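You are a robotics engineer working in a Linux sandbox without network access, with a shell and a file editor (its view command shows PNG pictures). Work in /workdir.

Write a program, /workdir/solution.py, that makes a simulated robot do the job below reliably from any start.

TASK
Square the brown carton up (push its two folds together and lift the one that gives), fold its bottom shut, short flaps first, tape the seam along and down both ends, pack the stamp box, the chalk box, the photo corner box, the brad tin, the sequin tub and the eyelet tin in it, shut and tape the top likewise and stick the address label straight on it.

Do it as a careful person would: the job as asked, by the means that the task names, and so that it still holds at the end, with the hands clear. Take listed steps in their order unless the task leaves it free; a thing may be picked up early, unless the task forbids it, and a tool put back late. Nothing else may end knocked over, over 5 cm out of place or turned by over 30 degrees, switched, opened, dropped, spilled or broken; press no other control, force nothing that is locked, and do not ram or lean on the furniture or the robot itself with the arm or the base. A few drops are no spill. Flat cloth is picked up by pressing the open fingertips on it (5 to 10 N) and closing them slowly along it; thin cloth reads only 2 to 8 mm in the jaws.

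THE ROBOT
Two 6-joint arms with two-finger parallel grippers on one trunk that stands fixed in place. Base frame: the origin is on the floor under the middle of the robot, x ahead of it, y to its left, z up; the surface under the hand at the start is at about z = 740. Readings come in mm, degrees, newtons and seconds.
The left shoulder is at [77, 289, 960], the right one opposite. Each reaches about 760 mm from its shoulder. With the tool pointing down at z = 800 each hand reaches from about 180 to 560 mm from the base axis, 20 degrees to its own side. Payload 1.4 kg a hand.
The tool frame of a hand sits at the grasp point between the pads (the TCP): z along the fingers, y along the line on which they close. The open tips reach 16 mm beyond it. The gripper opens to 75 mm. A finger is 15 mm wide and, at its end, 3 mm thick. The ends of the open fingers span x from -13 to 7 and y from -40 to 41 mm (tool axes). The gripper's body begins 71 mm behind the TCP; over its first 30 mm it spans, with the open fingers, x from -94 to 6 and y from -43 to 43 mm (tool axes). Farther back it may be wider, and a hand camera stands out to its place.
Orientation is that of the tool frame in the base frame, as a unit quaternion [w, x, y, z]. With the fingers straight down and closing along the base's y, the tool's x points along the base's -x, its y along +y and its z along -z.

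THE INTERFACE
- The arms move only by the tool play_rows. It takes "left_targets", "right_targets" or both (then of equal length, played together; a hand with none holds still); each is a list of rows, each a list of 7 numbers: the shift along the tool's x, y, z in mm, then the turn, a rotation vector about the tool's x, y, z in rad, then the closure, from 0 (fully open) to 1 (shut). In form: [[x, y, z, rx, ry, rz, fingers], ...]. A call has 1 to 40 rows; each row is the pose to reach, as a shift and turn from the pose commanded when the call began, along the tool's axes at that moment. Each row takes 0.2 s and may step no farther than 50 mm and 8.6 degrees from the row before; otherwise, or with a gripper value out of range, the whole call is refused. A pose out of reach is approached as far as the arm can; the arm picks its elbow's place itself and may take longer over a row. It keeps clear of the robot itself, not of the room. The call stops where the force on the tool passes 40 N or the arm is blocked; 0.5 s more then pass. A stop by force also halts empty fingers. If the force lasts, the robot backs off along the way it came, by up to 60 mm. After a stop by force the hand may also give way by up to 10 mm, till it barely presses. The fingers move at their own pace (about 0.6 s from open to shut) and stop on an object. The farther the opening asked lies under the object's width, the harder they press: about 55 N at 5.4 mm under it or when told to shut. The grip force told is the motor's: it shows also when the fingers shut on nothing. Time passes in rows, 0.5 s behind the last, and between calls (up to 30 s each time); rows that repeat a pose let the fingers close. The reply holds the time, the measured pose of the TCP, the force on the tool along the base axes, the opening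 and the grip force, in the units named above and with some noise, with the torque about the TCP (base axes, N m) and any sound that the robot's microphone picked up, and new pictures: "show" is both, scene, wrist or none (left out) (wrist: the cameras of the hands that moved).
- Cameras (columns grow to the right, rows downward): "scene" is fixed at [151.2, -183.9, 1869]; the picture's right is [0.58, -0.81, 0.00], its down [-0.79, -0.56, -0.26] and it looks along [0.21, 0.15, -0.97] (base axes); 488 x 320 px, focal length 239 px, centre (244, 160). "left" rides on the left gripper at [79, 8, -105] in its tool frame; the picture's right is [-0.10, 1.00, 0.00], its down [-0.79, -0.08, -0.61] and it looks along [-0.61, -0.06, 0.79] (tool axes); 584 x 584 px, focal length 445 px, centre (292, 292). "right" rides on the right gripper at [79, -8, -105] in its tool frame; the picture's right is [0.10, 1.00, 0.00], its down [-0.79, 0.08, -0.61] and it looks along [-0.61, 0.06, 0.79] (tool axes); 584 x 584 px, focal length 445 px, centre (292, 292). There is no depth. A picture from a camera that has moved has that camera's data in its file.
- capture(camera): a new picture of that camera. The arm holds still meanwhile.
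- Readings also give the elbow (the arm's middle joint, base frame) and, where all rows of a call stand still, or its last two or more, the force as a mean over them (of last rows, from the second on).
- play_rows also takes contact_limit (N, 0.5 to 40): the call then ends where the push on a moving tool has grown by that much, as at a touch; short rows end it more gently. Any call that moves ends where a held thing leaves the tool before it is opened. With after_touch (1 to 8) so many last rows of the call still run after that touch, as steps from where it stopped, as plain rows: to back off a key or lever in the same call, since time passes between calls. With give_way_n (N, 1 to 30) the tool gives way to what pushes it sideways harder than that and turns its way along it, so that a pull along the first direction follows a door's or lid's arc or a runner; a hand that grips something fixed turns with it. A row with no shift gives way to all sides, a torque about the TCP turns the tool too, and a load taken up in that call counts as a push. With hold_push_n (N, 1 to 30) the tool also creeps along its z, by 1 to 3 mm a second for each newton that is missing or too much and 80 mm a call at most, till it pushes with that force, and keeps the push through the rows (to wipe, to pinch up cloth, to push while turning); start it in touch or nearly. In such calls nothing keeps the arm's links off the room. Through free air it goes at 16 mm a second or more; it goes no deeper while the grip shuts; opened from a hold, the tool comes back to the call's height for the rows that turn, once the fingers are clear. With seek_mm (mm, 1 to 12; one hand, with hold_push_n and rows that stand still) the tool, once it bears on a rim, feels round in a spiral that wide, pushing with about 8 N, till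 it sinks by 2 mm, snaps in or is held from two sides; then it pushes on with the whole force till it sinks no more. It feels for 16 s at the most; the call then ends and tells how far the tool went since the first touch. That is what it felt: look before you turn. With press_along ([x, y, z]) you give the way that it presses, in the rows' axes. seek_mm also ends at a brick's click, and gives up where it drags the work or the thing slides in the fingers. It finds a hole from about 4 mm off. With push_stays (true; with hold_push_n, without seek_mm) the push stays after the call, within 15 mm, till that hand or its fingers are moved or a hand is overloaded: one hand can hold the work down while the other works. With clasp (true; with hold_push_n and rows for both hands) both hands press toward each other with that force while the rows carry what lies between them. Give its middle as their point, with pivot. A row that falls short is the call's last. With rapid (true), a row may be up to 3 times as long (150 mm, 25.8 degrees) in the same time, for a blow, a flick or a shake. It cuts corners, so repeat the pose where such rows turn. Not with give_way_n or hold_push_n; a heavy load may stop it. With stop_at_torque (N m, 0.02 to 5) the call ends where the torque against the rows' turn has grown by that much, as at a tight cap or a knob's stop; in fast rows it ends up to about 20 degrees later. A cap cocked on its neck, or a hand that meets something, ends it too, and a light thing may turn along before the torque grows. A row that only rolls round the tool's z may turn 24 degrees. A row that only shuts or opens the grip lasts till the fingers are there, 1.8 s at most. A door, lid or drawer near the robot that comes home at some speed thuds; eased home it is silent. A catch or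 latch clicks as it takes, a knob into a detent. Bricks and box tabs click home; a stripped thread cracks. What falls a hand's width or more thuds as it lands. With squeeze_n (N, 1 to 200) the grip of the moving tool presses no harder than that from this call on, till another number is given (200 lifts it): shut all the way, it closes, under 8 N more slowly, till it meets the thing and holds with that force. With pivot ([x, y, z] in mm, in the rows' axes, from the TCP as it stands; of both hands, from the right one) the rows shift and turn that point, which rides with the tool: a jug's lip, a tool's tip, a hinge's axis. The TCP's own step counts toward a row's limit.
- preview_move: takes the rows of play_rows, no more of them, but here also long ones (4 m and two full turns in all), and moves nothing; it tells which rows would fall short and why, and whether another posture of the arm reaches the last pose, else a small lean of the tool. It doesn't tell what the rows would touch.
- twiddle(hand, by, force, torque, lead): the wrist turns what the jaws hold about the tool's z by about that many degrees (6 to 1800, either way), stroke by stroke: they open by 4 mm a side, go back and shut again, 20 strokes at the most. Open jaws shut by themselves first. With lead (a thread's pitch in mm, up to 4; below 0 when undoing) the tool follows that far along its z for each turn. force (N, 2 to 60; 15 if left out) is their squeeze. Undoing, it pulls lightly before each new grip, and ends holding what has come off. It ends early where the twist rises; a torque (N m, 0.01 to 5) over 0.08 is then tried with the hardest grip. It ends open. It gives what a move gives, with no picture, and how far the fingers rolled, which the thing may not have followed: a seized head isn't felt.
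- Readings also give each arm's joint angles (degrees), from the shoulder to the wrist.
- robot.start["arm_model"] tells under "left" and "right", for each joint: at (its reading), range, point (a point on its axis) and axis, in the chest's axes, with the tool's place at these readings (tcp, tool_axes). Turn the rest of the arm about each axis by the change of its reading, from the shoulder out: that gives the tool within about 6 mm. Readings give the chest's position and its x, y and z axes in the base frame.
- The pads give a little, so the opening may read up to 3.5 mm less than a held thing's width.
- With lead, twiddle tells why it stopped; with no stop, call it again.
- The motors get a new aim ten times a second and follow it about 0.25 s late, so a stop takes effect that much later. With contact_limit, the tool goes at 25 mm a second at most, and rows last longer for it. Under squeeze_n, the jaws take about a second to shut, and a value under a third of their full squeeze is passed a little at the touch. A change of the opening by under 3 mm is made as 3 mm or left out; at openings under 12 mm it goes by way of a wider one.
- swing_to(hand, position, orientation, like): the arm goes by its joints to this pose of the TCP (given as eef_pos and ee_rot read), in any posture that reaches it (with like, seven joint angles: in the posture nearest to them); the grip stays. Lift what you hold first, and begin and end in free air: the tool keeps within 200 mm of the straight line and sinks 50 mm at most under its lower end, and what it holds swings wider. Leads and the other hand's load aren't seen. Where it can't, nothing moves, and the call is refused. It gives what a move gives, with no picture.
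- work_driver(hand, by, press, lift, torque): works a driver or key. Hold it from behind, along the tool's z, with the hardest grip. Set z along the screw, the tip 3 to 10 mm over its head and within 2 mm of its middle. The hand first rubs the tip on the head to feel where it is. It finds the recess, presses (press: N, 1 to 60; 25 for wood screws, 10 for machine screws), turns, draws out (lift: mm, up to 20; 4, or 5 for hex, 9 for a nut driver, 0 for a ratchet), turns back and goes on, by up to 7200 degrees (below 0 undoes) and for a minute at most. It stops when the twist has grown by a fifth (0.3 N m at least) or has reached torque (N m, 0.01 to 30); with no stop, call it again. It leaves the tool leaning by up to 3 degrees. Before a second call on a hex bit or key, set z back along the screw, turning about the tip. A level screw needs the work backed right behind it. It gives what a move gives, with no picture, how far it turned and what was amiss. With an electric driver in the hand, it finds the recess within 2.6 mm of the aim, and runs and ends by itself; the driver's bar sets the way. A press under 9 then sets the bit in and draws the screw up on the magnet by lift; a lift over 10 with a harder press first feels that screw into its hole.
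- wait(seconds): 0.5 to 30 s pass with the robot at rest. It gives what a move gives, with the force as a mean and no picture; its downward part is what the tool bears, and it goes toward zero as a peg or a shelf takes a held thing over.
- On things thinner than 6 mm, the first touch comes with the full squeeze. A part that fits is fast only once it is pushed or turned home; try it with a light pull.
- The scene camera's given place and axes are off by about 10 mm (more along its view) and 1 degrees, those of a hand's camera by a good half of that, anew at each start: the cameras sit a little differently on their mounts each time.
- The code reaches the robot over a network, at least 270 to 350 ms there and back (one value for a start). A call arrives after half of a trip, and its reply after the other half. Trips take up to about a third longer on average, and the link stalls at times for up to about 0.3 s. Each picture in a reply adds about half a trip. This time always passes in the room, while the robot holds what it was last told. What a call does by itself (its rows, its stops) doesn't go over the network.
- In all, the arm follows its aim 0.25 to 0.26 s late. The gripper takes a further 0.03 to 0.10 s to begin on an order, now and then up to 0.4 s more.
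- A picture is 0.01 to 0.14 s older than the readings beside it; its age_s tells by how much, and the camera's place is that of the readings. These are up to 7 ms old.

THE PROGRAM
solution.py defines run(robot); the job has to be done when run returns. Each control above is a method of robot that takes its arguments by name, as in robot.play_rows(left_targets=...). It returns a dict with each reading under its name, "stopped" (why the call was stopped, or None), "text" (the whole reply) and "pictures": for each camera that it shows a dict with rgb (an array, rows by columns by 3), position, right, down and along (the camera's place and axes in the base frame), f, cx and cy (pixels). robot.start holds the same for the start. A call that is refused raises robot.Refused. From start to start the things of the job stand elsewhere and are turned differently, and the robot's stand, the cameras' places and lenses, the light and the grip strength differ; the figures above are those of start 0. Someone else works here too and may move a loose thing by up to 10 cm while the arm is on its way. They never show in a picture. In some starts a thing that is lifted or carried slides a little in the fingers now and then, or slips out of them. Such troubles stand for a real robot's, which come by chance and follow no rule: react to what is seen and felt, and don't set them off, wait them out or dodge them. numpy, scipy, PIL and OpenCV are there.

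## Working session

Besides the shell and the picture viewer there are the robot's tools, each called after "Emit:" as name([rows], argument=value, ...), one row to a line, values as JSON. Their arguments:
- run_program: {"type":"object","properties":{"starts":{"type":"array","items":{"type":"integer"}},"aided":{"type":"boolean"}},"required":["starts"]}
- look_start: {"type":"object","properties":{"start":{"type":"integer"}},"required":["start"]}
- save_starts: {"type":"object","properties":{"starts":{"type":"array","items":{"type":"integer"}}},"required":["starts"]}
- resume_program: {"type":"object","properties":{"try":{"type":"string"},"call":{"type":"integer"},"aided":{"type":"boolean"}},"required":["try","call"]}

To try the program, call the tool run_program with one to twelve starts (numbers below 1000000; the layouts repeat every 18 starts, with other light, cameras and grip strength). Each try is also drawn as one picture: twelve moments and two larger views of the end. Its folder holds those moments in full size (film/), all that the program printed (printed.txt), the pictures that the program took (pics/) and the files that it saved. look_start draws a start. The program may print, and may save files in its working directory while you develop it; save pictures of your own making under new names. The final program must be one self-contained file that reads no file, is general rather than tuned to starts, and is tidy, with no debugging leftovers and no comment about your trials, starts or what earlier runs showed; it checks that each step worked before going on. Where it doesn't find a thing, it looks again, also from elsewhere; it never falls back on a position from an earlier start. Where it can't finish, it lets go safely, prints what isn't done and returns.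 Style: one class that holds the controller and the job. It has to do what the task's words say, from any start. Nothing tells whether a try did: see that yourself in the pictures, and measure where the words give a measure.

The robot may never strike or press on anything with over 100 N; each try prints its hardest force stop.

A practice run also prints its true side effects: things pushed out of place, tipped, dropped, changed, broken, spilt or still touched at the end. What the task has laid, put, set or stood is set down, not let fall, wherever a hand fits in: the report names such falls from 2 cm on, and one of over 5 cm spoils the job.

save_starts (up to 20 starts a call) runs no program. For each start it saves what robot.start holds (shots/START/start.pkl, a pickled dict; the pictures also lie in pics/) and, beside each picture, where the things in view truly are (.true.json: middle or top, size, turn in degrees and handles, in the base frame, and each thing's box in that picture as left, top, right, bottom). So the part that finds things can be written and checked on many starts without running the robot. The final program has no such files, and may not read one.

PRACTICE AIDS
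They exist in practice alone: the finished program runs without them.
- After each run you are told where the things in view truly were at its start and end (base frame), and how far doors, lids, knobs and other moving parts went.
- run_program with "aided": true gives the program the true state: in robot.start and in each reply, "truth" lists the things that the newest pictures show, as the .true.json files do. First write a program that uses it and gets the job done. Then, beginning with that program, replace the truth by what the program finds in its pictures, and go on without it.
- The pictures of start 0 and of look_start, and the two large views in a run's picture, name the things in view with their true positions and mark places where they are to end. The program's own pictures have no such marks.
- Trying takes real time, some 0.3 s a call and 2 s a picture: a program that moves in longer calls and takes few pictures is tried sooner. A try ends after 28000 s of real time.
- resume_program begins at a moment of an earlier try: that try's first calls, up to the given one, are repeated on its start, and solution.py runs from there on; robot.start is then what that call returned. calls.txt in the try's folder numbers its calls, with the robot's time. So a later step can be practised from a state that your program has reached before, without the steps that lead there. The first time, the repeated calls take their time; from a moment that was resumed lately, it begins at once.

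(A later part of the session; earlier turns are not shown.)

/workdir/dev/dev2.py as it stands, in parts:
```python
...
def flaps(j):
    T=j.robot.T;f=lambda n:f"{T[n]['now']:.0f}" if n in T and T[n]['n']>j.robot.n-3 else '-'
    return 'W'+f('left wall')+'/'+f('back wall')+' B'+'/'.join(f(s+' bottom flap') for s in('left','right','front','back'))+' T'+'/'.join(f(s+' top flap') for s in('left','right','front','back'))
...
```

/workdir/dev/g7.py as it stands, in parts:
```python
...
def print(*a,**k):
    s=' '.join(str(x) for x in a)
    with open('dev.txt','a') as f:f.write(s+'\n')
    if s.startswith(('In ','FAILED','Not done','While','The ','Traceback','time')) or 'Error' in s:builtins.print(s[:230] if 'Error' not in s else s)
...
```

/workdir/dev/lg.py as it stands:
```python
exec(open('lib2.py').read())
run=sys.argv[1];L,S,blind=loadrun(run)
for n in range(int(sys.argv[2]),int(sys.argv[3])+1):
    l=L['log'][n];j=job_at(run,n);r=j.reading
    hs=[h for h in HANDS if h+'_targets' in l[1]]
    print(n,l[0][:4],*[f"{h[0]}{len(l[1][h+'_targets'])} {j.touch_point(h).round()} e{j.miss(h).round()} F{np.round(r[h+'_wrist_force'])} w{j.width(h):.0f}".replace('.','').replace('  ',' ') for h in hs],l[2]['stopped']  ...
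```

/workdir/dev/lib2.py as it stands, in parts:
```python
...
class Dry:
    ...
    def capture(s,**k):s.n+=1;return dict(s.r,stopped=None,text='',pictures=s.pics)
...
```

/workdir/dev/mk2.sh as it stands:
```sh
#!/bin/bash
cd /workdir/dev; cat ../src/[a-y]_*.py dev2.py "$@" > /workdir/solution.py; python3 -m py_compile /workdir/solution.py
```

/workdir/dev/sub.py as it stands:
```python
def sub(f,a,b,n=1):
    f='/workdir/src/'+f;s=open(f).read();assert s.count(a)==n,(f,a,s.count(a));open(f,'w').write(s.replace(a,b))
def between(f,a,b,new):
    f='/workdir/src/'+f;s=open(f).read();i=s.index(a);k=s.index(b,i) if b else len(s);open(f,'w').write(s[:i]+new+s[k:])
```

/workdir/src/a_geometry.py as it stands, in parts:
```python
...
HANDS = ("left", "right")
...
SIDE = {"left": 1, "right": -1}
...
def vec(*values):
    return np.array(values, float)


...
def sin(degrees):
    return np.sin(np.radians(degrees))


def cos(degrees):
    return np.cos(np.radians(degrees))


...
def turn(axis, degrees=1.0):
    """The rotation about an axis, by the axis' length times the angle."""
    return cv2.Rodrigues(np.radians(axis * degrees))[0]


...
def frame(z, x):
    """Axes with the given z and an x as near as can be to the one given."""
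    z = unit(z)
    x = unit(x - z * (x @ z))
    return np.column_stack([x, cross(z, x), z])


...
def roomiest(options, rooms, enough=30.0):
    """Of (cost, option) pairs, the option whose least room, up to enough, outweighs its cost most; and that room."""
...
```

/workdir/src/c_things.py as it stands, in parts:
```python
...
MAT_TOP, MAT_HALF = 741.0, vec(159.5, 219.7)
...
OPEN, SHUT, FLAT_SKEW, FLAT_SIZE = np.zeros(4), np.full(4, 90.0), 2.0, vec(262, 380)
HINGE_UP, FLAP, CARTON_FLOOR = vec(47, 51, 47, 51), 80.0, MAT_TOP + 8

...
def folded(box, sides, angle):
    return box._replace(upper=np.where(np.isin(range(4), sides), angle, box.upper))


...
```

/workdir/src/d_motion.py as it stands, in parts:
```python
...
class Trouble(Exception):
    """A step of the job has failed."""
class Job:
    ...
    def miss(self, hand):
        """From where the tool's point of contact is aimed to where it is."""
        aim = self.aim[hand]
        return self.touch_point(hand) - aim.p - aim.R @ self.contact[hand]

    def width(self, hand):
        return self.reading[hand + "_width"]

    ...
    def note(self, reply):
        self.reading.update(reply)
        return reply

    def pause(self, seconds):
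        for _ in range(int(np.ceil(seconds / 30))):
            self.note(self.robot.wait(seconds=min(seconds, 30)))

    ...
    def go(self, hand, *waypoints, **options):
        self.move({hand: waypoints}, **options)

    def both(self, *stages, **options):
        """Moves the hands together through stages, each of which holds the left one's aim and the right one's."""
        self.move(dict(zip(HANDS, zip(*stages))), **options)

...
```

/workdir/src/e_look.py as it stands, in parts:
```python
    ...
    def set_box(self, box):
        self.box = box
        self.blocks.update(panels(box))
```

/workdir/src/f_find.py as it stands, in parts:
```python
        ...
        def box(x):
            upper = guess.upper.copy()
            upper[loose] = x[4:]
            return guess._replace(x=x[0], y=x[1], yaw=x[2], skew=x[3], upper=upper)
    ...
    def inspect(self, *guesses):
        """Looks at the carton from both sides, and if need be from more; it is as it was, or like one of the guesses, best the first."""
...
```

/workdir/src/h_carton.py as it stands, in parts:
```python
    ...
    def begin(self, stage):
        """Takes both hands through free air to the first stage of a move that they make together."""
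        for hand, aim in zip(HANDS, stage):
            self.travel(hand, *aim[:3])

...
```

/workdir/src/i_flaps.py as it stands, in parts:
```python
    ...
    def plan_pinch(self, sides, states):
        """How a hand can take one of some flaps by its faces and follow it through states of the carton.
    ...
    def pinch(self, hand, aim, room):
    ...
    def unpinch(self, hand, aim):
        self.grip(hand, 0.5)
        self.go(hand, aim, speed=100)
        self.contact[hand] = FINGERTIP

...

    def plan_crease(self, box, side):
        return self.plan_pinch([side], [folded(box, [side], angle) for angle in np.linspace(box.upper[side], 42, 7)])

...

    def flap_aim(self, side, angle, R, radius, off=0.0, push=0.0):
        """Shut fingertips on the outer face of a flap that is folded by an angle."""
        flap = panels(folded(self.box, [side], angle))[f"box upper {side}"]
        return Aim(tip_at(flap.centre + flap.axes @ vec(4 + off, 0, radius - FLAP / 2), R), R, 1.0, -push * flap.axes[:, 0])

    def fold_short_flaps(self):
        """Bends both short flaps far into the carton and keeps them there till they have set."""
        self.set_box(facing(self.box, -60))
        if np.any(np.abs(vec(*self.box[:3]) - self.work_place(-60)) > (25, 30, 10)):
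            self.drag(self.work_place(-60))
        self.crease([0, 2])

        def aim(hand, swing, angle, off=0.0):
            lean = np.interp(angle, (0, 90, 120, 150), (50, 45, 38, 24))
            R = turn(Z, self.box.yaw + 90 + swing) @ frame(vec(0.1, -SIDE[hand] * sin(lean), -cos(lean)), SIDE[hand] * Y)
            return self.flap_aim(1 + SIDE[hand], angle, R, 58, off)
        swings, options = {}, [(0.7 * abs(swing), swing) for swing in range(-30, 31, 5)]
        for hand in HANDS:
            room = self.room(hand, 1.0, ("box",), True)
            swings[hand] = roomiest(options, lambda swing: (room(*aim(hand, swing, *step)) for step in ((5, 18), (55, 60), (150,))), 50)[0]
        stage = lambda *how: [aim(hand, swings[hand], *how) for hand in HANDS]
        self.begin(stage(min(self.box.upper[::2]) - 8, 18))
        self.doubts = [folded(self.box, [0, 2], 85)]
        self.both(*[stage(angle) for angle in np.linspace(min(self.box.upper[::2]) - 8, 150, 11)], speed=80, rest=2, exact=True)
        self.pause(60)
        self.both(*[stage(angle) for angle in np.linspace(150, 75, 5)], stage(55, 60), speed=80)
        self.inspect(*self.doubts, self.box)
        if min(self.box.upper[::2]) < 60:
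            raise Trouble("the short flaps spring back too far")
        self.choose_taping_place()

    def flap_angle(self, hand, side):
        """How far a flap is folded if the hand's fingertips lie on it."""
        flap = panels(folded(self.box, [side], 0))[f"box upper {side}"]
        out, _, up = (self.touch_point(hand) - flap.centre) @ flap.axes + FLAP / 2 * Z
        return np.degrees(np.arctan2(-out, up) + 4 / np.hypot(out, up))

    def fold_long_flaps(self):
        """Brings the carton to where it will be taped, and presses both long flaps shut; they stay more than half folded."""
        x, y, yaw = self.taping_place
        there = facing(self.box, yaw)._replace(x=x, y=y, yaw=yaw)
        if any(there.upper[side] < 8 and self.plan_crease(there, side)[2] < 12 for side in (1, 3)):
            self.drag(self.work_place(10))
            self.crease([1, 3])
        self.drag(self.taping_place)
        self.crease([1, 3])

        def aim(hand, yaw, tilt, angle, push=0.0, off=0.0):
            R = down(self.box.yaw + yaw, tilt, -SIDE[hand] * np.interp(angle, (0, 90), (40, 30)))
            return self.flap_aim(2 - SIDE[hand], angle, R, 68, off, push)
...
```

```bash
cd /workdir/dev; cat > g8.py <<'E'
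def tr(j,tag):
    j.note(j.robot.capture(camera='scene'));t=j.robot.T.get('carton',{})
    print(tag,flaps(j),'ang',[round(j.flap_angle(h,1+SIDE[h])) for h in HANDS],*[f"{h[0]} e{j.miss(h).round()} F{np.round(j.reading[h+'_wrist_force'])}" for h in HANDS],t.get('centre'))
def experiment(self):
    def aim(hand, swing, angle, off=0.0,push=0.0):
        lean = np.interp(angle, (0, 90, 120, 150), (50, 45, 38, 24))
        R = turn(Z, self.box.yaw + 90 + swing) @ frame(vec(0.1, -SIDE[hand] * sin(lean), -cos(lean)), SIDE[hand] * Y)
        return self.flap_aim(1 + SIDE[hand], angle, R, 58, off,push)
    swings, options = {}, [(0.7 * abs(swing), swing) for swing in range(-30, 31, 5)]
    for hand in HANDS:
        room = self.room(hand, 1.0, ("box",), True)
        swings[hand] = roomiest(options, lambda swing: (room(*aim(hand, swing, *step)) for step in ((5, 18), (55, 60), (150,))), 50)[0]
    stage = lambda *how: [aim(hand, swings[hand], *how) for hand in HANDS]
    self.begin(stage(min(self.box.upper[::2]) - 8, 18))
    self.both(*[stage(angle) for angle in np.linspace(min(self.box.upper[::2]) - 8, 140, 11)], speed=80, rest=2, exact=True)
    tr(self,'open loop')
    push=0
    for target,hold in ((135,5),(135,30),(135,60),(143,30)):
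        push=max(push-1,0)
        self.both(stage(100,0,0),stage(target+5,0,push),speed=80,rest=3)
        while np.mean([self.flap_angle(h,1+SIDE[h]) for h in HANDS])<target and push<7:
            push+=1;self.both(stage(target+5,0,push),rest=3);tr(self,f'push {push}')
        self.pause(hold);tr(self,f'held {hold}')
        self.both(*[stage(a) for a in (120,100,75)],stage(60,20),speed=80);tr(self,'released')
E
./mk2.sh g8.py; grep -n "def begin" -A12 ../src/*.py | cut -c1-170
```

```text
../src/h_carton.py:4:    def begin(self, stage):
../src/h_carton.py-5-        """Takes both hands through free air to the first stage of a move that they make together."""
../src/h_carton.py-6-        for hand, aim in zip(HANDS, stage):
../src/h_carton.py-7-            self.travel(hand, *aim[:3])
../src/h_carton.py-8-
../src/h_carton.py-9-    def squaring_place(self):
../src/h_carton.py-10-        return vec(max(400, self.mat[0] - EDGE_BEFORE_MAT + 125), 60, -90)
../src/h_carton.py-11-
../src/h_carton.py-12-    def work_place(self, yaw):
../src/h_carton.py-13-        return vec(max(392, self.mat[0] - EDGE_BEFORE_MAT + 100), 12, yaw)
../src/h_carton.py-14-
../src/h_carton.py-15-    def slide_flat(self):
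../src/h_carton.py-16-        """Slides the flat carton, under a fingertip of either hand, to where both reach its folds."""
```

Emit:
resume_program(try="114_start1", call=132, aided=true)

```text
start 1: the program ran to its end; ended at 543 s after 37 calls; force stops 0; side effects: none; picture: runs/115_start1/film.png
truly, at the start (base frame, mm): brown carton middle [325.0, 70.0, 743.0], turned -90.0 degrees; stamp box middle [219.0, -313.0, 755.0], turned 95.0 degrees; brown carton inside top [280.0, 70.0, 825.0], turned -90.0 degrees; chalk box middle [358.0, -280.0, 751.0], turned -110.0 degrees; photo corner box middle [498.0, -302.0, 757.0], turned 98.0 degrees; brad tin middle [348.0, -384.0, 752.0], turned -78.0 degrees; sequin tub middle [362.0, -471.0, 759.0], turned 23.0 degrees; eyelet tin middle [542.0, 438.0, 755.0], turned 54.0 degrees; address label middle [445.0, -408.0, 815.0], turned -90.0 degrees; brown carton front bottom flap middle [234.0, 70.0, 743.0], turned to 0.0 degrees (shut 90.0, open 0.0); brown carton left bottom flap middle [238.0, 100.0, 750.0], turned to 0.0 degrees (shut 90.0, open 0.0); brown carton left wall middle [325.0, 100.0, 750.0], turned to 2.0 degrees (shut 90.0, open 0.0); brown carton back bottom flap middle [234.0, -90.0, 753.0], turned to 0.0 degrees (shut 90.0, open 0.0); brown carton back wall middle [325.0, -90.0, 753.0], turned to 178.0 degrees (shut 90.0, open 0.0); label feeder middle [471.0, -408.0, 777.0], turned -90.0 degrees; brown carton left top flap middle [412.0, 100.0, 750.0], turned to 0.0 degrees (shut 90.0, open 0.0)
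truly, at the end (base frame, mm): brown carton middle [327.0, -41.0, 873.0], turned -55.0 degrees; stamp box middle [219.0, -313.0, 755.0], turned 95.0 degrees; brown carton inside top [395.0, 5.0, 918.0], turned -55.0 degrees; chalk box middle [358.0, -280.0, 751.0], turned -110.0 degrees; photo corner box middle [498.0, -302.0, 757.0], turned 98.0 degrees; brad tin middle [348.0, -384.0, 752.0], turned -78.0 degrees; sequin tub middle [362.0, -471.0, 759.0], turned 23.0 degrees; eyelet tin middle [542.0, 438.0, 755.0], turned 54.0 degrees; brown carton left bottom flap middle [355.0, 60.0, 917.0], turned to 93.3 degrees (shut 90.0, open 0.0); brown carton right bottom flap middle [438.0, -56.0, 919.0], turned to 90.4 degrees (shut 90.0, open 0.0); brown carton left wall middle [333.0, 94.0, 873.0], turned to 87.6 degrees (shut 90.0, open 0.0); brown carton back bottom flap middle [466.0, 46.0, 964.0], turned to -1.2 degrees (shut 90.0, open 0.0); brown carton front bottom flap middle [326.0, -42.0, 964.0], turned to -1.2 degrees (shut 90.0, open 0.0); brown carton right wall middle [460.0, -90.0, 873.0], turned to 87.6 degrees (shut 90.0, open 0.0); brown carton back wall middle [466.0, 46.0, 873.0], turned to 92.4 degrees (shut 90.0, open 0.0); brown carton left top flap middle [334.0, 94.0, 786.0], turned to 1.0 degrees (shut 90.0, open 0.0)
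truly, parts that move: brown carton front bottom flap turns from 90 (shut) to 0 (open) degrees: 0 at the start, -3.7 to 0.7 on the way, -1.2 at the end; brown carton left bottom flap turns from 90 (shut) to 0 (open) degrees: 0 at the start, 0 to 152.8 on the way, 93.3 at the end; brown carton left wall turns from 90 (shut) to 0 (open) degrees: 2 at the start, 2 to 135 on the way, 87.6 at the end; brown carton back bottom flap turns from 90 (shut) to 0 (open) degrees: 0 at the start, -4.4 to 0 on the way, -1.2 at the end; brown carton back wall turns from 90 (shut) to 0 (open) degrees: 178 at the start, 45 to 178 on the way, 92.4 at the end; brown carton left top flap turns from 90 (shut) to 0 (open) degrees: 0 at the start, 0 to 2.3 on the way, 1 at the end; brown carton front top flap turns from 90 (shut) to 0 (open) degrees: 0 at the start, 0 to 0.8 on the way, 0.8 at the end; brown carton back top flap turns from 90 (shut) to 0 (open) degrees: 0 at the start, 0 to 1.4 on the way, 1.4 at the end
state 0.8000000000000114 /workdir/runs/114_start1/states2.pkl
open loop W88/92 B121/122/-2/-2 T-/-0/-/- ang [112, 122] l e[ 18. -13.  22.] F[-4.  4.  1.] r e[-0. 13. 13.] F[-11.  -3.   1.] [338.0, -44.0, 873.0]
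push 1 W88/92 B126/126/-1/-1 T-/-0/-/- ang [117, 127] l e[ 13. -10.  18.] F[-2.  2.  2.] r e[ 1.  8. 11.] F[-9. -3.  1.] [338.0, -44.0, 873.0]
push 2 W88/92 B134/131/-1/-1 T1/-0/-/- ang [124, 133] l e[10. -5. 14.] F[-3.  1.  1.] r e[-0.  4.  6.] F[-10.  -4.   0.] [338.0, -44.0, 873.0]
push 3 W88/92 B139/134/-1/- T1/-0/-/- ang [128, 137] l e[ 7. -2. 12.] F[-0. -0.  3.] r e[1. 1. 4.] F[-8. -1.  1.] [338.0, -44.0, 873.0]
push 4 W88/92 B144/137/-1/- T1/-0/-/- ang [133, 141] l e[4. 1. 9.] F[ 0. -1.  4.] r e[ 1. -2.  1.] F[-6. -1.  1.] [338.0, -44.0, 873.0]
held 5 W88/92 B147/138/-1/- T1/-0/-/- ang [135, 142] l e[3. 2. 8.] F[ 1. -1.  3.] r e[ 1. -2.  1.] F[-7. -1.  1.] [338.0, -44.0, 873.0]
released W88/92 B89/83/-1/-1 T1/-0/-/- ang [39, 41] l e[-1.  1.  1.] F[-1. -1. -4.] r e[-2.  2.  3.] F[-5.  1. -4.] [333.0, -42.0, 873.0]
held 30 W88/92 B150/140/-1/- T1/-0/-/- ang [140, 141] l e[4. 5. 3.] F[-3.  2.  1.] r e[-0. -2.  0.] F[-6. -1.  1.] [334.0, -43.0, 873.0]
released W88/92 B92/85/-1/-1 T1/-0/-/- ang [40, 38] l e[-1. -1.  3.] F[-0. -2. -4.] r e[-2.  3. 10.] F[-6. -1. -4.] [331.0, -42.0, 873.0]
held 60 W88/92 B144/138/-/-1 T1/-0/-/- ang [136, 137] l e[4. 2. 6.] F[-1.  1.  1.] r e[1. 3. 3.] F[-4. -0.  0.] [331.0, -42.0, 873.0]
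released W88/92 B92/85/-1/-1 T1/-0/-/- ang [38, 37] l e[-2.  2.  2.] F[-1. -1. -4.] r e[-2.  1.  9.] F[-5.  0. -4.] [331.0, -42.0, 873.0]
push 2 W88/92 B148/141/-/-1 T1/-0/-/- ang [141, 140] l e[ 6. -2.  7.] F[-3.  3.  0.] r e[-2.  5.  6.] F[-7. -3.  0.] [331.0, -42.0, 873.0]
push 3 W88/92 B153/145/-/-1 T1/-0/-/- ang [146, 145] l e[4. 2. 4.] F[-3.  2.  0.] r e[-0.  2.  3.] F[-10.  -2.  -1.] [331.0, -42.0, 873.0]
held 30 W88/92 B153/146/-/-1 T1/-0/-/- ang [146, 145] l e[4. 2. 4.] F[-2.  1.  0.] r e[0. 1. 3.] F[-6. -2.  1.] [331.0, -42.0, 873.0]
released W88/92 B93/90/-1/-1 T1/-0/-/- ang [40, 37] l e[-1.  2. -0.] F[-1. -2. -4.] r e[ 1.  3. 10.] F[-5.  2. -4.] [327.0, -41.0, 873.0]
```

```bash
cd /workdir/dev; python3 - <<'E'
from sub import *
sub('i_flaps.py','''        def aim(hand, swing, angle, off=0.0):
            lean''','''        def aim(hand, swing, angle, off=0.0, push=0.0):
            lean''',1)
sub('i_flaps.py','return self.flap_aim(1 + SIDE[hand], angle, R, 58, off)','return self.flap_aim(1 + SIDE[hand], angle, R, 58, off, push)',1)
sub('i_flaps.py','''        self.doubts = [folded(self.box, [0, 2], 85)]
        self.both(*[stage(angle) for angle in np.linspace(min(self.box.upper[::2]) - 8, 150, 11)], speed=80, rest=2, exact=True)
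        self.pause(60)
        self.both(*[stage(angle) for angle in np.linspace(150, 75, 5)], stage(55, 60), speed=80)
''','''        self.doubts = [folded(self.box, [0, 2], 87)]
        self.both(*[stage(angle) for angle in np.linspace(min(self.box.upper[::2]) - 8, 148, 11)], speed=80, rest=2, exact=True)
        for push in range(1, 7):
            if np.mean([self.flap_angle(hand, 1 + SIDE[hand]) for hand in HANDS]) < 142:
                self.both(stage(148, 0, push), rest=3)
        self.pause(15)
        self.both(*[stage(angle) for angle in np.linspace(148, 75, 5)], stage(55, 60), speed=80)
''',1)
E
grep -v "^    [0-9]" ../runs/114_start4/dev.txt | cut -c1-130 | sed -n '/fold_long_flaps [0-9]/,$p'
```

```text
fold_long_flaps 164-213
  gun -130 handle [-2.2  1.8 -2.7] middle [-2.1  1.2 -2.7] tilt 91
  TEXT 229 heard: rip
  TEXT 230 heard: rip
  TEXT 232 heard: rip
  TEXT 234 heard: rip
  TEXT 235 heard: rip
  TEXT 238 heard: rip
  TEXT 239 heard: rip, rip
  TEXT 240 heard: rip
  TEXT 241 heard: rip
  TEXT 242 heard: rip
  TEXT 243 heard: rip
  TEXT 244 heard: rip
  TEXT 245 heard: rip
  gun 80 handle [-3.1  3.5  0.2] middle [-3.3  3.6  0.3] tilt 90
  TEXT 248 heard: rip
  TEXT 252 heard: rip
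  TEXT 255 heard: rip
  TEXT 259 heard: snap
  [270] box [416.  26.  22.  89.] [90. 90. 90. 90.] q0.97 err[-2.6  0.5 -1. ] 0.1 W89/91 B90/90/90/90 T-1/0/0/8
  bare 0
tape_seam 213-274
  [286] box [385.  14.   2.  89.] [90. 90. 90. 90.] q0.98 err[-2.6  0.5  2.1] 89.9 W89/91 B90/90/90/90 T-1/1/0/8
  [298] box [384.  10.   0.  89.] [90. 90. 90. 90.] q0.98 err[-1.2 -1.8  0. ] 0.2 W89/91 B-/90/90/90 T-1/1/0/8
turn_upright 274-298
  [309] box [399.  10. -59.  90.] [0. 0. 0. 0.] q0.97 err[-0.8  0.4  0. ] 0.1 W89/91 B-/90/90/90 T-1/1/0/6
turn_for_packing 298-309
pack['stamp box'] 309-324
pack['chalk box'] 324-338
pack['photo corner box'] 338-351
In pack, the fingers do not get round the brad tin.
  [364] box [402.  12. -58.  90.] [0. 0. 0. 0.] q0.96 err[-0.9  0.1  0. ] -0.4 W89/91 B90/-/90/90 T-1/1/0/5
pack['brad tin'] 351-378
pack['sequin tub'] 378-393
pack['eyelet tin'] 393-407
  inside ['stamp box', 'chalk box', 'photo corner box', 'brad tin', 'sequin tub', 'eyelet tin']
check_packing 407-412
In fold_short_flaps, the flap is not between the fingers.
  [431] box [395.  44. -60.  90.] [17.  0.  0.  0.] q0.97 err[ 0.3 -1.7  0. ] 0.5 W89/91 B-/90/90/- T0/-1/0/5
  [442] box [400.  18. -60.  90.] [1. 0. 0. 0.] q0.96 err[-1.5  0.7  0. ] -0.1 W89/91 B-/90/90/90 T0/-1/0/6
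In fold_short_flaps, the flap is not between the fingers.
  [462] box [399.  56. -62.  90.] [10.  0.  0.  0.] q0.96 err[-1.7 -0.   0. ] -0.4 W89/91 B90/-/90/- T-1/-1/0/6
  [473] box [397.  15. -60.  91.] [12.  0.  0.  0.] q0.95 err[-0.5 -0.1  0. ] -0.2 W89/91 B90/-/90/90 T-1/-1/0/5
  [485] box [420. -18. -64.  91.] [-1.  0. -1.  0.] q0.97 err[-2.  -0.6  0. ] -0.0 W89/91 B90/-/90/90 T-1/-1/0/5
In fold_short_flaps, a flap has not taken its crease.
  [494] box [422. -17. -64.  91.] [-1.  0. -1.  0.] q0.97 err[-0.1 -0.5  0. ] -0.0 W89/91 B90/-/90/- T-1/-1/0/5
  [505] box [399.  11. -60.  90.] [-1.  0. -1.  0.] q0.96 err[-1.6  0.3  0. ] -0.0 W89/91 B-/-/90/90 T-1/-1/0/6
In fold_short_flaps, the flap is not between the fingers.
fold_short_flaps 412-521
FAILED 22 folding the top's short flaps
time 1448.7
tidy_up 521-534
```

```bash
cd /workdir/dev; python3 lg.py 114_start4 412 431 | grep -v capt | cut -c1-200; python3 lg.py 114_start4 473 485 | grep -v capt | cut -c1-200; echo; grep -n "check_packing" ../runs/114_start6/dev.txt; grep -A3 "check_packing" ../runs/114_start6/dev.txt | cut -c1-130
```

```text
413 play r19 [434 -99 946] e[0 0 0] F[9 4 1] w45 
414 play r5 [458 -84 893] e[-3 -1 -3] F[-7 -5 -1] w45 
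415 play r6 [458 -84 893] e[-2 -1 -3] F[-6 -3 0] w3 
416 play r18 [444 -32 896] e[ 3 20 14] F[ -1 -10 20] w23 
417 play r5 [445 -29 888] e[ 4 23 6] F[-0 -7 21] w24 
418 play r9 [451 -48 901] e[-2 24 7] F[ 4 5 -1] w3 
419 play r6 [455 -64 901] e[2 8 7] F[ 5 5 -1] w37 
420 play r4 [423 -78 948] e[ 1 -1 3] F[ 2 -2 -5] w37 
421 play r13 [321 90 946] e[0 0 0] F[-3 -9 -3] w45 
422 play r5 [340 105 899] e[-3 -2 3] F[ -7 -10  1] w45 
423 play r6 [348 114 883] e[-2 2 1] F[-5 -7 -0] w0 
424 play l2 [256 341 947] e[ 0 -0 0] F[ 4 -1 2] w75 r2 [348 114 883] e[-2 2 1] F[-5 -7 0] w0 
425 play l6 [256 340 947] e[ 0 -0 0] F[ 4 0 -1] w75 
426 play l2 [256 340 947] e[ 0 -0 0] F[3 0 0] w75 
427 play r6 [350 116 933] e[2 2 0] F[-1 1 -4] w0 
428 play l12 [263 216 961] e[ 0 2 -1] F[5 2 4] w75 
429 play r12 [ 295 -106 1018] e[2 1 1] F[4 6 4] w75 
474 play l11 [259 342 949] e[-0 2 0] F[ 7 -1 2] w75 
475 play r11 [316 97 946] e[0 0 0] F[-3 -8 -2] w44 
476 play r5 [338 110 892] e[-4 -2 -4] F[-5 -5 1] w44 
477 play r6 [339 111 892] e[-3 -2 -4] F[-5 -6 1] w3 
478 play r18 [369 78 888] e[ 8 -2 7] F[-7 4 23] w27 
479 play r9 [372 82 897] e[ 23 -19  3] F[ -6 -10  0] w3 
480 play r6 [357 93 897] e[ 8 -8 2] F[-5 -7 0] w37 
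481 play r4 [340 78 935] e[ 6 -4 3] F[5 6 1] w37 
482 play l11 [ 258 175 1006] e[1 2 0] F[ 1 2 -3] w75 
483 play r13 [ 296 -96 1017] e[ 2 -0 -1] F[ 1 -1 -3] w75 

81:check_packing 370-375
check_packing 370-375
  [393] box [399.  12. -62.  92.] [15.  0. 14.  0.] q0.98 err[ 0.4 -0.8  0. ] 0.5 W88/92 B90/90/90/90 T14/14/1/1
  [403] box [399.  12. -63.  90.] [85.  0. 85.  0.] q0.95 err[-1.5  1.3  0. ] 0.3 W88/92 B-/90/90/90 T84/87/-0/1
fold_short_flaps 375-403
```

```bash
cd /workdir/dev; python3 lg.py 114_start4 176 213 | grep -v capt | cut -c1-200; cat ../runs/114_start4/printed.txt | tail -5 | cut -c1-300; cat ../src/f_find.py | sed -n '50,109p'
```

```text
176 play l14 [259 340 950] e[ 1 -0 1] F[-0 -2 4] w75 
177 play r10 [ 341  74 1028] e[0 0 0] F[-4 -9 -5] w45 
178 play r5 [369 90 977] e[-1 3 -1] F[-2 -1 3] w45 
179 play r6 [370 90 977] e[-1 2 -1] F[-3 -4 3] w3 
180 play r18 [395 39 979] e[ 10 -15 15] F[ 1 -0 16] w8 
181 play r5 [390 43 962] e[ 5 -11 -2] F[-1 -1 10] w3 
182 play r9 [380 80 980] e[4 5 3] F[-7 -8 -5] w3 
183 play r6 [380 80 980] e[5 5 4] F[ 1 -0 1] w38 
184 play r5 [ 359  55 1032] e[6 3 5] F[ 2 1 -2] w38 
185 play r11 [ 302 -122 1005] e[0 0 0] F[1 4 2] w45 
186 play r5 [ 346 -100 980] e[-3 0 2] F[-6 -2 -2] w45 
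187 play r6 [ 347 -100 981] e[-3 1 3] F[-3 -2 -1] w3 
188 play r18 [331 -29 977] e[-4 38 13] F[-3 -3 11] w4 
189 play r5 [332 -34 972] e[-3 33 8] F[-2 -2 12] w3 
190 play r9 [344 -86 980] e[0 2 3] F[3 6 1] w3 
191 play r6 [342 -87 977] e[-2 1 1] F[2 3 0] w38 
192 play r4 [ 308 -97 1001] e[1 1 3] F[ 2 -1 -5] w38 
193 play l12 [ 267 153 1057] e[-0 -1 1] F[ 2 0 -3] w75 
194 play r13 [ 269 -138 1066] e[-1 1 2] F[-4 -3 -7] w75 
197 play l15 [364 114 991] e[-3 1 -2] F[-0 -1 3] w0 
198 play r13 [447 -84 991] e[-0 0 0] F[-10 -0 -2] w0 
199 play l5 [379 89 994] e[1 1 3] F[-5 4 -3] w0 r5 [436 -58 992] e[1 0 1] F[11 -1 3] w0 
200 play l6 [389 72 990] e[4 3 3] F[-7 11 -1] w0 r6 [426 -46 986] e[-2 -7 -1] F[11 -5 5] w0 
201 play l5 [396 67 988] e[6 9 6] F[-8 12 1] w0 r5 [429 -46 984] e[ 6 -17  3] F[ 9 -7 6] w0 
202 play l4 [396 65 986] e[5 9 7] F[-8 12 3] w0 r4 [427 -41 982] e[ 5 -16  3] F[ 9 -7 6] w0 
203 play l4 [398 59 978] e[6 6 1] F[-5 11 2] w0 r4 [423 -31 979] e[ 2 -8 2] F[ 6 -6 4] w0 
204 play l5 [402 51 968] e[ 6 6 -2] F[-4 10 1] w0 r5 [420 -22 973] e[ 2 -7 3] F[ 8 -4 7] w0 
205 play l5 [404 45 957] e[ 6 7 -2] F[-4 9 3] w0 r5 [416 -13 962] e[ 2 -5 2] F[ 8 -2 6] w0 
206 play l5 [406 40 942] e[ 5 7 -4] F[-3 7 3] w0 r5 [414 -8 952] e[ 3 -6 5] F[ 4 -4 7] w0 
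207 play l5 [407 38 928] e[ 5 8 -5] F[3 2 8] w0 r5 [414 -5 931] e[ 3 -6 -1] F[ 2 -2 8] w0 
208 wait 
209 play l12 [ 376 100 1010] e[ 5 -3 1] F[ 5 -5 2] w0 r12 [ 442 -72 1012] e[0 1 4] F[-9 1 -4] w0 
210 play l28 [ 303 121 1072] e[1 0 1] F[-1 6 -5] w75 
211 play r11 [ 266 -147 1061] e[ 2 -0 0] F[3 1 3] w74 
In fold_short_flaps, the flap is not between the fingers.
In fold_short_flaps, a flap has not taken its crease.
In fold_short_flaps, the flap is not between the fingers.
FAILED 22 folding the top's short flaps
time 1448.7
        return quality > 0.5

    def find(self, name, views):
        finders = {"leaflet": self.find_leaflet, "gun": self.find_gun, "feeder": self.find_label}
        return finders[name](views) if name in finders else self.find_item(name, views)

    def look_for(self, name):
        """Whether a thing is found where it was last seen, or else anywhere on the table."""
        places = [vec(x, y, TABLE) for y in (-350, 400, 0) for x in (300, 550)]
        if name in self.blocks:
            last = self.blocks[name].centre
            places = [last] + sorted(places, key=lambda place: np.linalg.norm(place - last))
        for place in places:
            hand = min(HANDS, key=lambda hand: (bool(self.held[hand].name), -SIDE[hand] * place[1]))
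            bearing = np.degrees(np.arctan2(*(place - self.arm[hand].base)[1::-1]))
            if self.find(name, [self.look(hand, place, 330, bearing + swing, 60) for swing in (-25, 25)]):
                return True
        return False

    def search(self, name):
        if not self.look_for(name):
            raise Trouble(f"the {name} is not found")

    def find_things(self):
        views = self.survey()
        self.calibrate(views)
        for name in [name for name in ("leaflet", "feeder", "gun", *ITEMS) if not self.find(name, views)]:
            self.search(name)
        self.gun_home = gun_place(self.blocks["gun"])

    def fit_box(self, views, guess, widely):
        """The carton that fits the views best, starting from a guess, and how well it does."""
        loose = (0 < guess.upper) & (guess.upper < 30)
        start, spread = [*guess[:3], guess.skew, *guess.upper[loose]], [12, 12, 4, 5] + [8] * loose.sum()

        def box(x):
            upper = guess.upper.copy()
            upper[loose] = x[4:]
            return guess._replace(x=x[0], y=x[1], yaw=x[2], skew=x[3], upper=upper)
        starts = [start]
        if widely:
            middle = self.spot(views, ["card"], middle_of(guess)[2], 250, ("box",))
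            starts, spread = [[*middle, guess.yaw + a, *start[3:]] for a in (0, -45, 45)], 3 * np.array(spread)
        best, quality = self.fit(views, lambda x: carton_parts(box(x)), starts, spread, ["card", "tape"], ("box", *ITEMS))
        return box(best), quality

    def inspect(self, *guesses):
        """Looks at the carton from both sides, and if need be from more; it is as it was, or like one of the guesses, best the first."""
        guesses, views = guesses or (self.box,), []
        hands = [hand for hand in HANDS if not self.held[hand].name]
        for azimuth, elevation in ((50, 55), (15, 50), (85, 50)):
            for hand in hands:
                self.face(hand, middle_of(guesses[0]), 430, -SIDE[hand] * azimuth, elevation)
            views += [self.snap(hand) for hand in hands]
            for widely in (False, True) if len(views) > 1 else ():
                fits = [self.fit_box(views, guess, widely) for guess in guesses]
                box, quality = max(fits, key=lambda found: found[1] + 0.012 * (found is fits[0]))
                if quality > 0.9:
                    return self.set_box(box)
        raise Trouble("the carton is not as it should be")
```

```bash
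cd /workdir/dev; for r in "114_start1 114 130" "114_start4 136 152" "114_start6 116 132" "114_start6 376 391"; do python3 lg.py $r | grep -A1 "18 \[" | cut -c1-200; done; cat ../src/h_carton.py | sed -n '84,150p'
```

```text
118 play r18 [424 -63 959] e[-1 2 -1] F[-4 -8 5] w3 
119 play r9 [433 -88 975] e[-1 -2 2] F[7 7 3] w3 
--
125 play r18 [368 72 957] e[-2 -2 -3] F[5 4 8] w2 
126 play r9 [360 96 971] e[-1 -0 -1] F[ -6 -10 -2] w2 
140 play r18 [420 -68 957] e[-1 -0 -3] F[-5 -8 4] w3 
141 play r9 [427 -94 970] e[-3 -4 -2] F[7 6 3] w3 
--
147 play r18 [366 69 956] e[-6 -5 -4] F[5 5 5] w3 
148 play r9 [361 92 971] e[-1 -2 -1] F[-7 -9 -2] w3 
120 play r18 [444 -54 958] e[ 1 3 -2] F[-4 -8 5] w3 
121 play r9 [454 -79 974] e[1 0 1] F[8 8 3] w3 
--
127 play r18 [372 73 960] e[-2 -2 0] F[5 6 7] w3 
128 play r9 [364 97 974] e[0 0 1] F[ -8 -11 -3] w3 
379 play r18 [430 -52 877] e[-3 -0 -5] F[-3 -6 8] w3 
380 play r9 [442 -73 891] e[-2 -1 -3] F[ 7 6 -0] w3 
--
386 play r18 [351 78 874] e[-7 0 -8] F[-2 -0 9] w3 
387 play r9 [342 97 887] e[-4 -1 -7] F[-6 -9 -1] w3 
            if self.box.skew < 10:
                self.slide_flat()
                self.crack_folds(depth)
        if self.box.skew < 10:
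            raise Trouble("the fold does not give")
        box = self.box
        brace, lift = self.fold_aims(14.5)
        self.doubts = [box._replace(skew=skew, y=y) for skew, y in ((30.0, box.y + 20), (80.0, 15))]
        skews = np.linspace(box.skew, 90, 7)
        self.both(*[(brace(push), lift(skew, push)) for skew, push in zip(skews, np.interp(skews, (20, 45, 90), (8, 6, 3)))], speed=60)
        if np.linalg.norm(self.miss("right")) > 20:
            raise Trouble("the fold does not come up")
        self.both((brace(2, 0, 0, 20, 35), lift(90, 3, 2)), speed=40)
        slide = (15 - box.y - 80 * cos(box.skew)) * heading(box.yaw + 180)
        slid = lambda aim: aim._replace(p=aim.p + slide)
        self.both((slid(brace(4, 0, 0, 20, 35)), slid(lift(90, 3))), speed=60)
        x, y, _ = vec(box.x, box.y, 0) + slide + 80 * cos(box.skew) * heading(box.yaw + 180)
        self.set_box(box._replace(x=x, y=y, skew=90.0))
        self.go("right", slid(lift(98, 3, 7)), speed=40)
        self.go("left", slid(brace(0, 0, 40, 28, 35)), slid(brace(0, 0, 170, 118, 35)), speed=100)
        self.go("right", *[slid(lift(skew, 1.5, 6)) for skew in (107, 115, 124, 132, 139)], speed=50, rest=15)
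        self.go("right", *[slid(lift(*step)) for step in ((130, 0, 3), (115, 0, 1), (100, 0), (85, 0), (85, 0, 0, 25, 30))], speed=50)
        self.contact["right"] = FINGERTIP
        self.inspect()
        if abs(self.box.skew - 90) > 15:
            raise Trouble("the carton does not stay square")

    def turn_over(self, axis, offset, place, sweep=90):
        """Clasps the carton between two fingertips on an axis of its own, off its middle by an offset, and turns it on its way to a place."""
        box = self.box
        half = np.abs(axis) @ (114, 84, 0) + 2
        across = np.degrees(np.arctan2(axis[1], axis[0])) - 90

        def turned(part):
            x, y, yaw = vec(*box[:3]) + min(1, 1.5 * part) * (place - vec(*box[:3]))
            return box._replace(x=x, y=y, yaw=yaw, tipped=turn(axis, part * sweep) @ box.tipped)

        def aim(hand, roll, part, up, out, push=0.0):
            now = turned(part)
            R, side = turn(Z, now.yaw + across), SIDE[hand]
            axes = R @ turn(Y, roll + 0.91 * part * sweep - 90) @ turn(X, -36 * side) @ down()
            point = middle_of(now) + turn(Z, now.yaw) @ now.tipped @ offset + side * (half + out) * R[:, 1] + up * Z
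            return Aim(tip_at(point, axes), axes, 1.0, -side * push * R[:, 1])
        arc = [(part, (25 if part < 1 else 12) if sweep else 5, -1) for part in np.linspace(0, 1, 7)]
        rolls, steps = {}, [(0, 0, 25), (1, 5, 20), (0, 0, 0)] + arc
        for hand in HANDS:
            room = self.room(hand, 1.0, ("box",), True)
            rolls[hand], least = roomiest([(0, roll) for roll in range(-20, 126, 3)], lambda roll: (room(*aim(hand, roll, *step)) for step in steps), 60)
            if sweep and least < 10 and np.linalg.norm(place - box[:3]) > 15:
                self.turn_over(axis, offset, place, 0)
                return self.turn_over(axis, offset, place)
        stage = lambda *step: [aim(hand, rolls[hand], *step) for hand in HANDS]
        self.begin(stage(0, 0, 25))
        self.both(stage(0, 0, 6), speed=100, rest=2, exact=True)
        self.both(stage(0, 0, -1, 7), speed=40)
        self.doubts = [turned(1)]
        self.both(*[stage(*step, 7) for step in arc], speed=100)
        self.both(stage(1, 5, -1, 7), speed=40)
        self.both(stage(1, 5, 0, 2), stage(1, 5, 6), speed=20)
        self.both(stage(1, 5, 20), speed=100)
        self.set_box(turned(1))
        self.doubts = [box]
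        self.inspect()

    def stand_up(self):
        if self.box.tipped[2, 2] < 0.5:
            self.turn_over(-X, vec(0, 3, 25), self.work_place(-90))
```

```bash
cd /workdir/dev; python3 - <<'E'
from sub import *
between('i_flaps.py','    def plan_crease(self','    def flap_aim(','''    def plan_bend(self, box, side, angle):
        return self.plan_pinch([side], [folded(box, [side], part) for part in np.linspace(box.upper[side], angle, 7)])

    def bend(self, side, angle, press):
        """Bends a flap by its faces while pressing the carton down, and tells whether it gave; a blocked flap prises the fingers open."""
        hand, aim, room = self.plan_bend(self.box, side, angle)
        self.pinch(hand, aim, room)
        before = self.box
        self.set_box(folded(before, [side], 0.4 * angle))
        self.go(hand, *[aim(number, 1.0, 0, press) for number in range(7)], speed=60, rest=3)
        gave = self.width(hand) < 12
        if gave and self.miss(hand)[2] > 8:
            self.go(hand, aim(6, 1.0, 0, 1.7 * press), rest=3)
        self.go(hand, aim(4, 1.0, 0, 0.4 * press), aim(2), speed=60)
        self.unpinch(hand, aim(2, 0.5, 60))
        if not gave:
            self.set_box(before)
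        return gave

    def crease(self, sides):
        """Bends flaps half way in, one by one, and tells whether they gave; after that they fold without pushing the carton away."""
        fresh = [side for side in sides if self.box.upper[side] < 8]
        gave = all(self.bend(side, CREASE, 7) for side in fresh)
        if fresh:
            self.inspect()
        return gave

''')
sub('i_flaps.py','''        self.crease([0, 2])
''','''        if not self.crease([0, 2]):
            for side in (1, 3):
                self.bend(side, -25, 2)
                self.inspect()
            raise Trouble("a long flap stood in the way of a short one")
''',1)
sub('i_flaps.py','self.plan_crease(there, side)[2]','self.plan_bend(there, side, CREASE)[2]',1)
sub('c_things.py','HINGE_UP, FLAP, CARTON_FLOOR = vec(47, 51, 47, 51), 80.0, MAT_TOP + 8','HINGE_UP, FLAP, CREASE, CARTON_FLOOR = vec(47, 51, 47, 51), 80.0, 42.0, MAT_TOP + 8',1)
sub('f_find.py','loose = (0 < guess.upper) & (guess.upper < 30)','loose = (guess.upper != 0) & (guess.upper < 30)',1)
E
cat ../src/j_tape.py
```

```text
    # ---------------------------------------------------------------- the tape

    def roller_aim(self, box, along, up, pitch, push=0.0, press=0.0):
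        """The left hand's aim, by where the gun's roller is along a carton's seam and over its top."""
        seam, R = heading(box.yaw), turn(Z, box.yaw) @ turn(-Y, pitch) @ turn(X, -90) @ self.held["left"].axes.T
        return Aim(top_of(box) + along * seam + up * Z - R @ self.contact["left"], R, 1.0, push * seam - press * Z)

    @staticmethod
    def holding_aim(box, along, yaw, tilt, up, press=0.0, grip=0.4):
        """The right hand's aim for holding both long flaps down, and with them the carton."""
        R = down(box.yaw + yaw, tilt)
        return Aim(tip_at(top_of(box) + along * heading(box.yaw) + up * Z, R), R, grip, -press * Z)

    @staticmethod
    def bracing_aim(box, out, push=0.0):
        """The right hand's aim for bracing the near end."""
        seam, R = heading(box.yaw), down(box.yaw + 45, 55)
        return Aim(tip_at(top_of(box) - (114 + out) * seam - 40 * Z, R), R, 1.0, push * seam)

    def pushing(self, hand, aim, blocks):
        """For an aim: the arm's room, its balls as it stands and as it is commanded, and the share of the push that it can give."""
        arm = self.arm[hand]
        q, reach = inverse(arm, aim.p, aim.R)
        lag = lag_limit(q) * np.sign(torques(arm, q, self.contact[hand], aim.push))
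        command = self.lead(hand, q, lag, aim.push)
        balls = arm_balls(arm, q, np.vstack([hand_balls(aim.grip), self.held[hand].balls]))
        led = arm_balls(RATED[hand], command, hand_balls(aim.grip))
        room = min(2 * reach, 2 * joint_room(command), gap_to_robot(arm, balls), gap_to_robot(RATED[hand], led), gap_to_blocks(balls, blocks))
        return room, balls, led, self.give(hand, q, lag, aim.push)[0]

    def plan_taping(self, starts, leeway):
        """The carton's place, within a leeway of some starts; where and how the right hand holds it; and the gun's first pitch."""
        blocks, homes = self.obstacles(("box",)), [gun_block(*self.gun_home)] if leeway and self.box.lower[1] > 45 else []

        def score(x):
            box, pitch = self.box._replace(x=x[0], y=x[1], yaw=x[2]), x[6]
            holder, bracer = (self.pushing("right", aim, blocks) for aim in (self.holding_aim(box, *x[3:6], 4, 17), self.bracing_aim(box, 24)))
            rooms = [25, holder[0], bracer[0], 50 * holder[3] - 22, self.table_room("box", plan_of(box), homes, 45)]
            near = (-145, -46, pitch), (-126, -46, pitch, 6), (-121, 12, pitch, 2.5, -1), (-80, 12, pitch, 0, 7)
            far = (120, 10, -147, 0, 5), (126, -15, -147, -6), (126, -46, -147, -6), (150, -46, -122)
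            for (_, theirs, led, _), steps in ((holder, near), (bracer, far)):
                for room, balls, own, _ in (self.pushing("left", self.roller_aim(box, *step), blocks) for step in steps):
                    rooms += [room, gap_between(balls, theirs) - 10, gap_between(own, led) - 20]
            awkward = np.maximum([abs(x[4]) - 55, x[3] - 80, 15 - x[3], x[5] - 62, -88 - pitch, pitch + 70], 0).sum()
            return min(rooms) - awkward - 0.03 * (x[3] + np.linalg.norm(x[:3] - self.work_place(22)))
        spread = (leeway, 1.5 * leeway, 0.4 * leeway, 20, 12, 8, 6)
        best, room = best_climb(score, [(*start, 45, 45, 50, -80) for start in starts], spread, self.random, 18, 25)
        if room < -10:
            raise Trouble("there is no room for taping")
        return best

    def choose_taping_place(self):
        twin = copy(self)
        twin.held, twin.contact, twin.blocks = dict(self.held), dict(self.contact), dict(self.blocks)
        twin.hold_gun(vec(-25, 0, -9), down(180).T)
        self.taping_place = twin.plan_taping([self.work_place(yaw) + shift for yaw, shift in ((20, 0), (32, 40 * X), (36, 50 * Y))], 22)[:3]

    def roller(self):
        """Where the gun's roller is: along and across the seam, and over the carton's top."""
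        return (self.touch_point("left") - top_of(self.box)) @ turn(Z, self.box.yaw)

    def roll(self, free, along, up, *how, helper=None):
        """Rolls the gun a step on; what the roller misses in the free directions is made up in the next step."""
        aim = self.roller_aim(self.box, along, up, *how)
        ways = {"left": [aim._replace(p=aim.p + turn(Z, self.box.yaw) @ (free * self.steering))]}
        self.move({**ways, "right": [helper]} if helper else ways, speed=35, rest=2)
        self.steering = np.clip(free * (self.steering + 0.8 * (vec(along, 0, up) - self.roller())), -25, 25)

    def follow_near_end(self, push):
        """Notes how far the roller has pushed the carton along."""
        x, y, _ = self.box[:3] + (self.roller()[0] + 126 - 0.7 * push) * heading(self.box.yaw)
        self.set_box(self.box._replace(x=x, y=y, upper=SHUT))

    def tape_near_end(self):
        """Holds the flaps shut, sticks the tape's end on the near wall and rolls it up and over the edge."""
        *_, along, yaw, tilt, pitch = self.plan_taping([self.box[:3]], 0)
        hold = partial(self.holding_aim, self.box, along, yaw, tilt)
        self.steering = np.zeros(3)
        self.travel("left", *self.roller_aim(self.box, -145, -46, pitch)[:3])
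        self.travel("right", *hold(75, 0, 0.0)[:3])
        self.go("right", hold(40, 2, 0.0), hold(20, 7, 0.0), hold(10, 9, 0.0), hold(4, 11), hold(4, 17), speed=60, rest=4)
        if self.miss("right")[2] > 3:
            raise Trouble("the flaps do not go down")
        self.go("left", self.roller_aim(self.box, -136, -46, pitch), speed=40, rest=3, exact=True)
        self.roll(Y + Z, -130, -46, pitch)
        for push in (3, 5, 7, 9):
            self.roll(Y, -124, -46, pitch, push)
            if self.heard("rip"):
                break
        self.follow_near_end(push)
        for up in (-32, -18, -6):
            self.roll(Y, -123, up, pitch, 5)
        if self.roller()[2] < -6:
            self.follow_near_end(5)
        for up in (4, 10, 16, 22):
            self.roll(Y, -121, up, pitch, 2.5)
            if self.roller()[0] > -116 and self.roller()[2] > 4:
                break
        self.roll(Y, -105, 12, pitch, 1, 5, helper=hold(4, 12))
        self.roll(X + Y, -80, 12, pitch, 0, 7, helper=hold(4, 8))
        self.go("right", hold(4, 5), hold(10), hold(110), speed=60, rest=3)
        self.rest("right")

    def tape_top(self):
        """Rolls along the seam, leaning the gun ever farther so that its blade clears the far edge, till the roller drops over it."""
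        for along in range(-60, 81, 20):
            self.roll(X + Y, along, 12, np.interp(along, (-60, 80), (-92, -142)), 0, 7)
        self.travel("right", *self.bracing_aim(self.box, 22)[:3])
        for along in (94, 104, 110, 116, 121, 126, 131, 136):
            self.roll(X + Y, along, 10, -147, 0, 4.5)
            if self.roller()[2] < 2:
                return

    def tape_far_end(self):
        """Rolls down the far wall against the right hand's brace, and tips the blade into the tape."""
        brace = partial(self.bracing_aim, self.box)
        self.steering = np.zeros(3)
        self.roll(Y, 126, -10, -147, -3, helper=brace(0, 3))
        self.roll(Y + Z, 124, -12, -147, -6.5, helper=brace(0, 6.5))
        for up in (-23, -34, -44):
            self.roll(Y + Z, 124, up, -147, -6.5)
        self.roll(Y + Z, 124, -45, -147, -3.5, helper=brace(0, 3.5))
        for pitch in range(-142, -100, 5):
            self.roll(Y + Z, 124, -45, pitch, -3.5)
            if self.heard("snap"):
                break
        self.both(*[(self.roller_aim(self.box, 124 + out, -45, pitch), brace(out)) for out in (0, 25)], speed=60)

    def bare_length(self):
        """How much of the seam, and of the walls for 36 mm under its ends, is seen to be without tape."""
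        way = np.r_[-150:-122:4, -104:105:4, 126:151:4]
        down_wall, R = np.maximum(np.abs(way) - 114, 0), turn(Z, self.box.yaw)
        points = top_of(self.box) + np.outer(np.clip(way, -114, 114), R[:, 0]) - np.outer(down_wall, Z)
        normals = np.where(down_wall[:, None] > 0, np.outer(np.sign(way), R[:, 0]), Z)
        sights = [("right", points[0], 300, self.box.yaw + 20, 50), ("left", points[-1], 280, self.box.yaw - 125, 40)]
        views, contrast = [self.look(*sight) for sight in sights], np.full(len(way), -np.inf)
        for view in views:
            a, b, c, d = (self.tint_at(view, points + across * R[:, 1], normals) for across in (-42, -8, 8, 42))
            contrast = np.fmax(contrast, np.minimum(b, c) - np.fmin(a, d))
        return 4 * np.sum(np.isfinite(contrast) & (contrast < 8))

    def tape_seam(self):
        self.doubts = [folded(self.box, [1, 3], 53)]
        self.take_gun(True)
        self.tape_near_end()
        self.tape_top()
        self.tape_far_end()
        self.rest("right")
        self.lay_gun(self.parking_place())
        self.inspect()
        if self.bare_length() > 8:
            raise Trouble("the tape has a gap")
```

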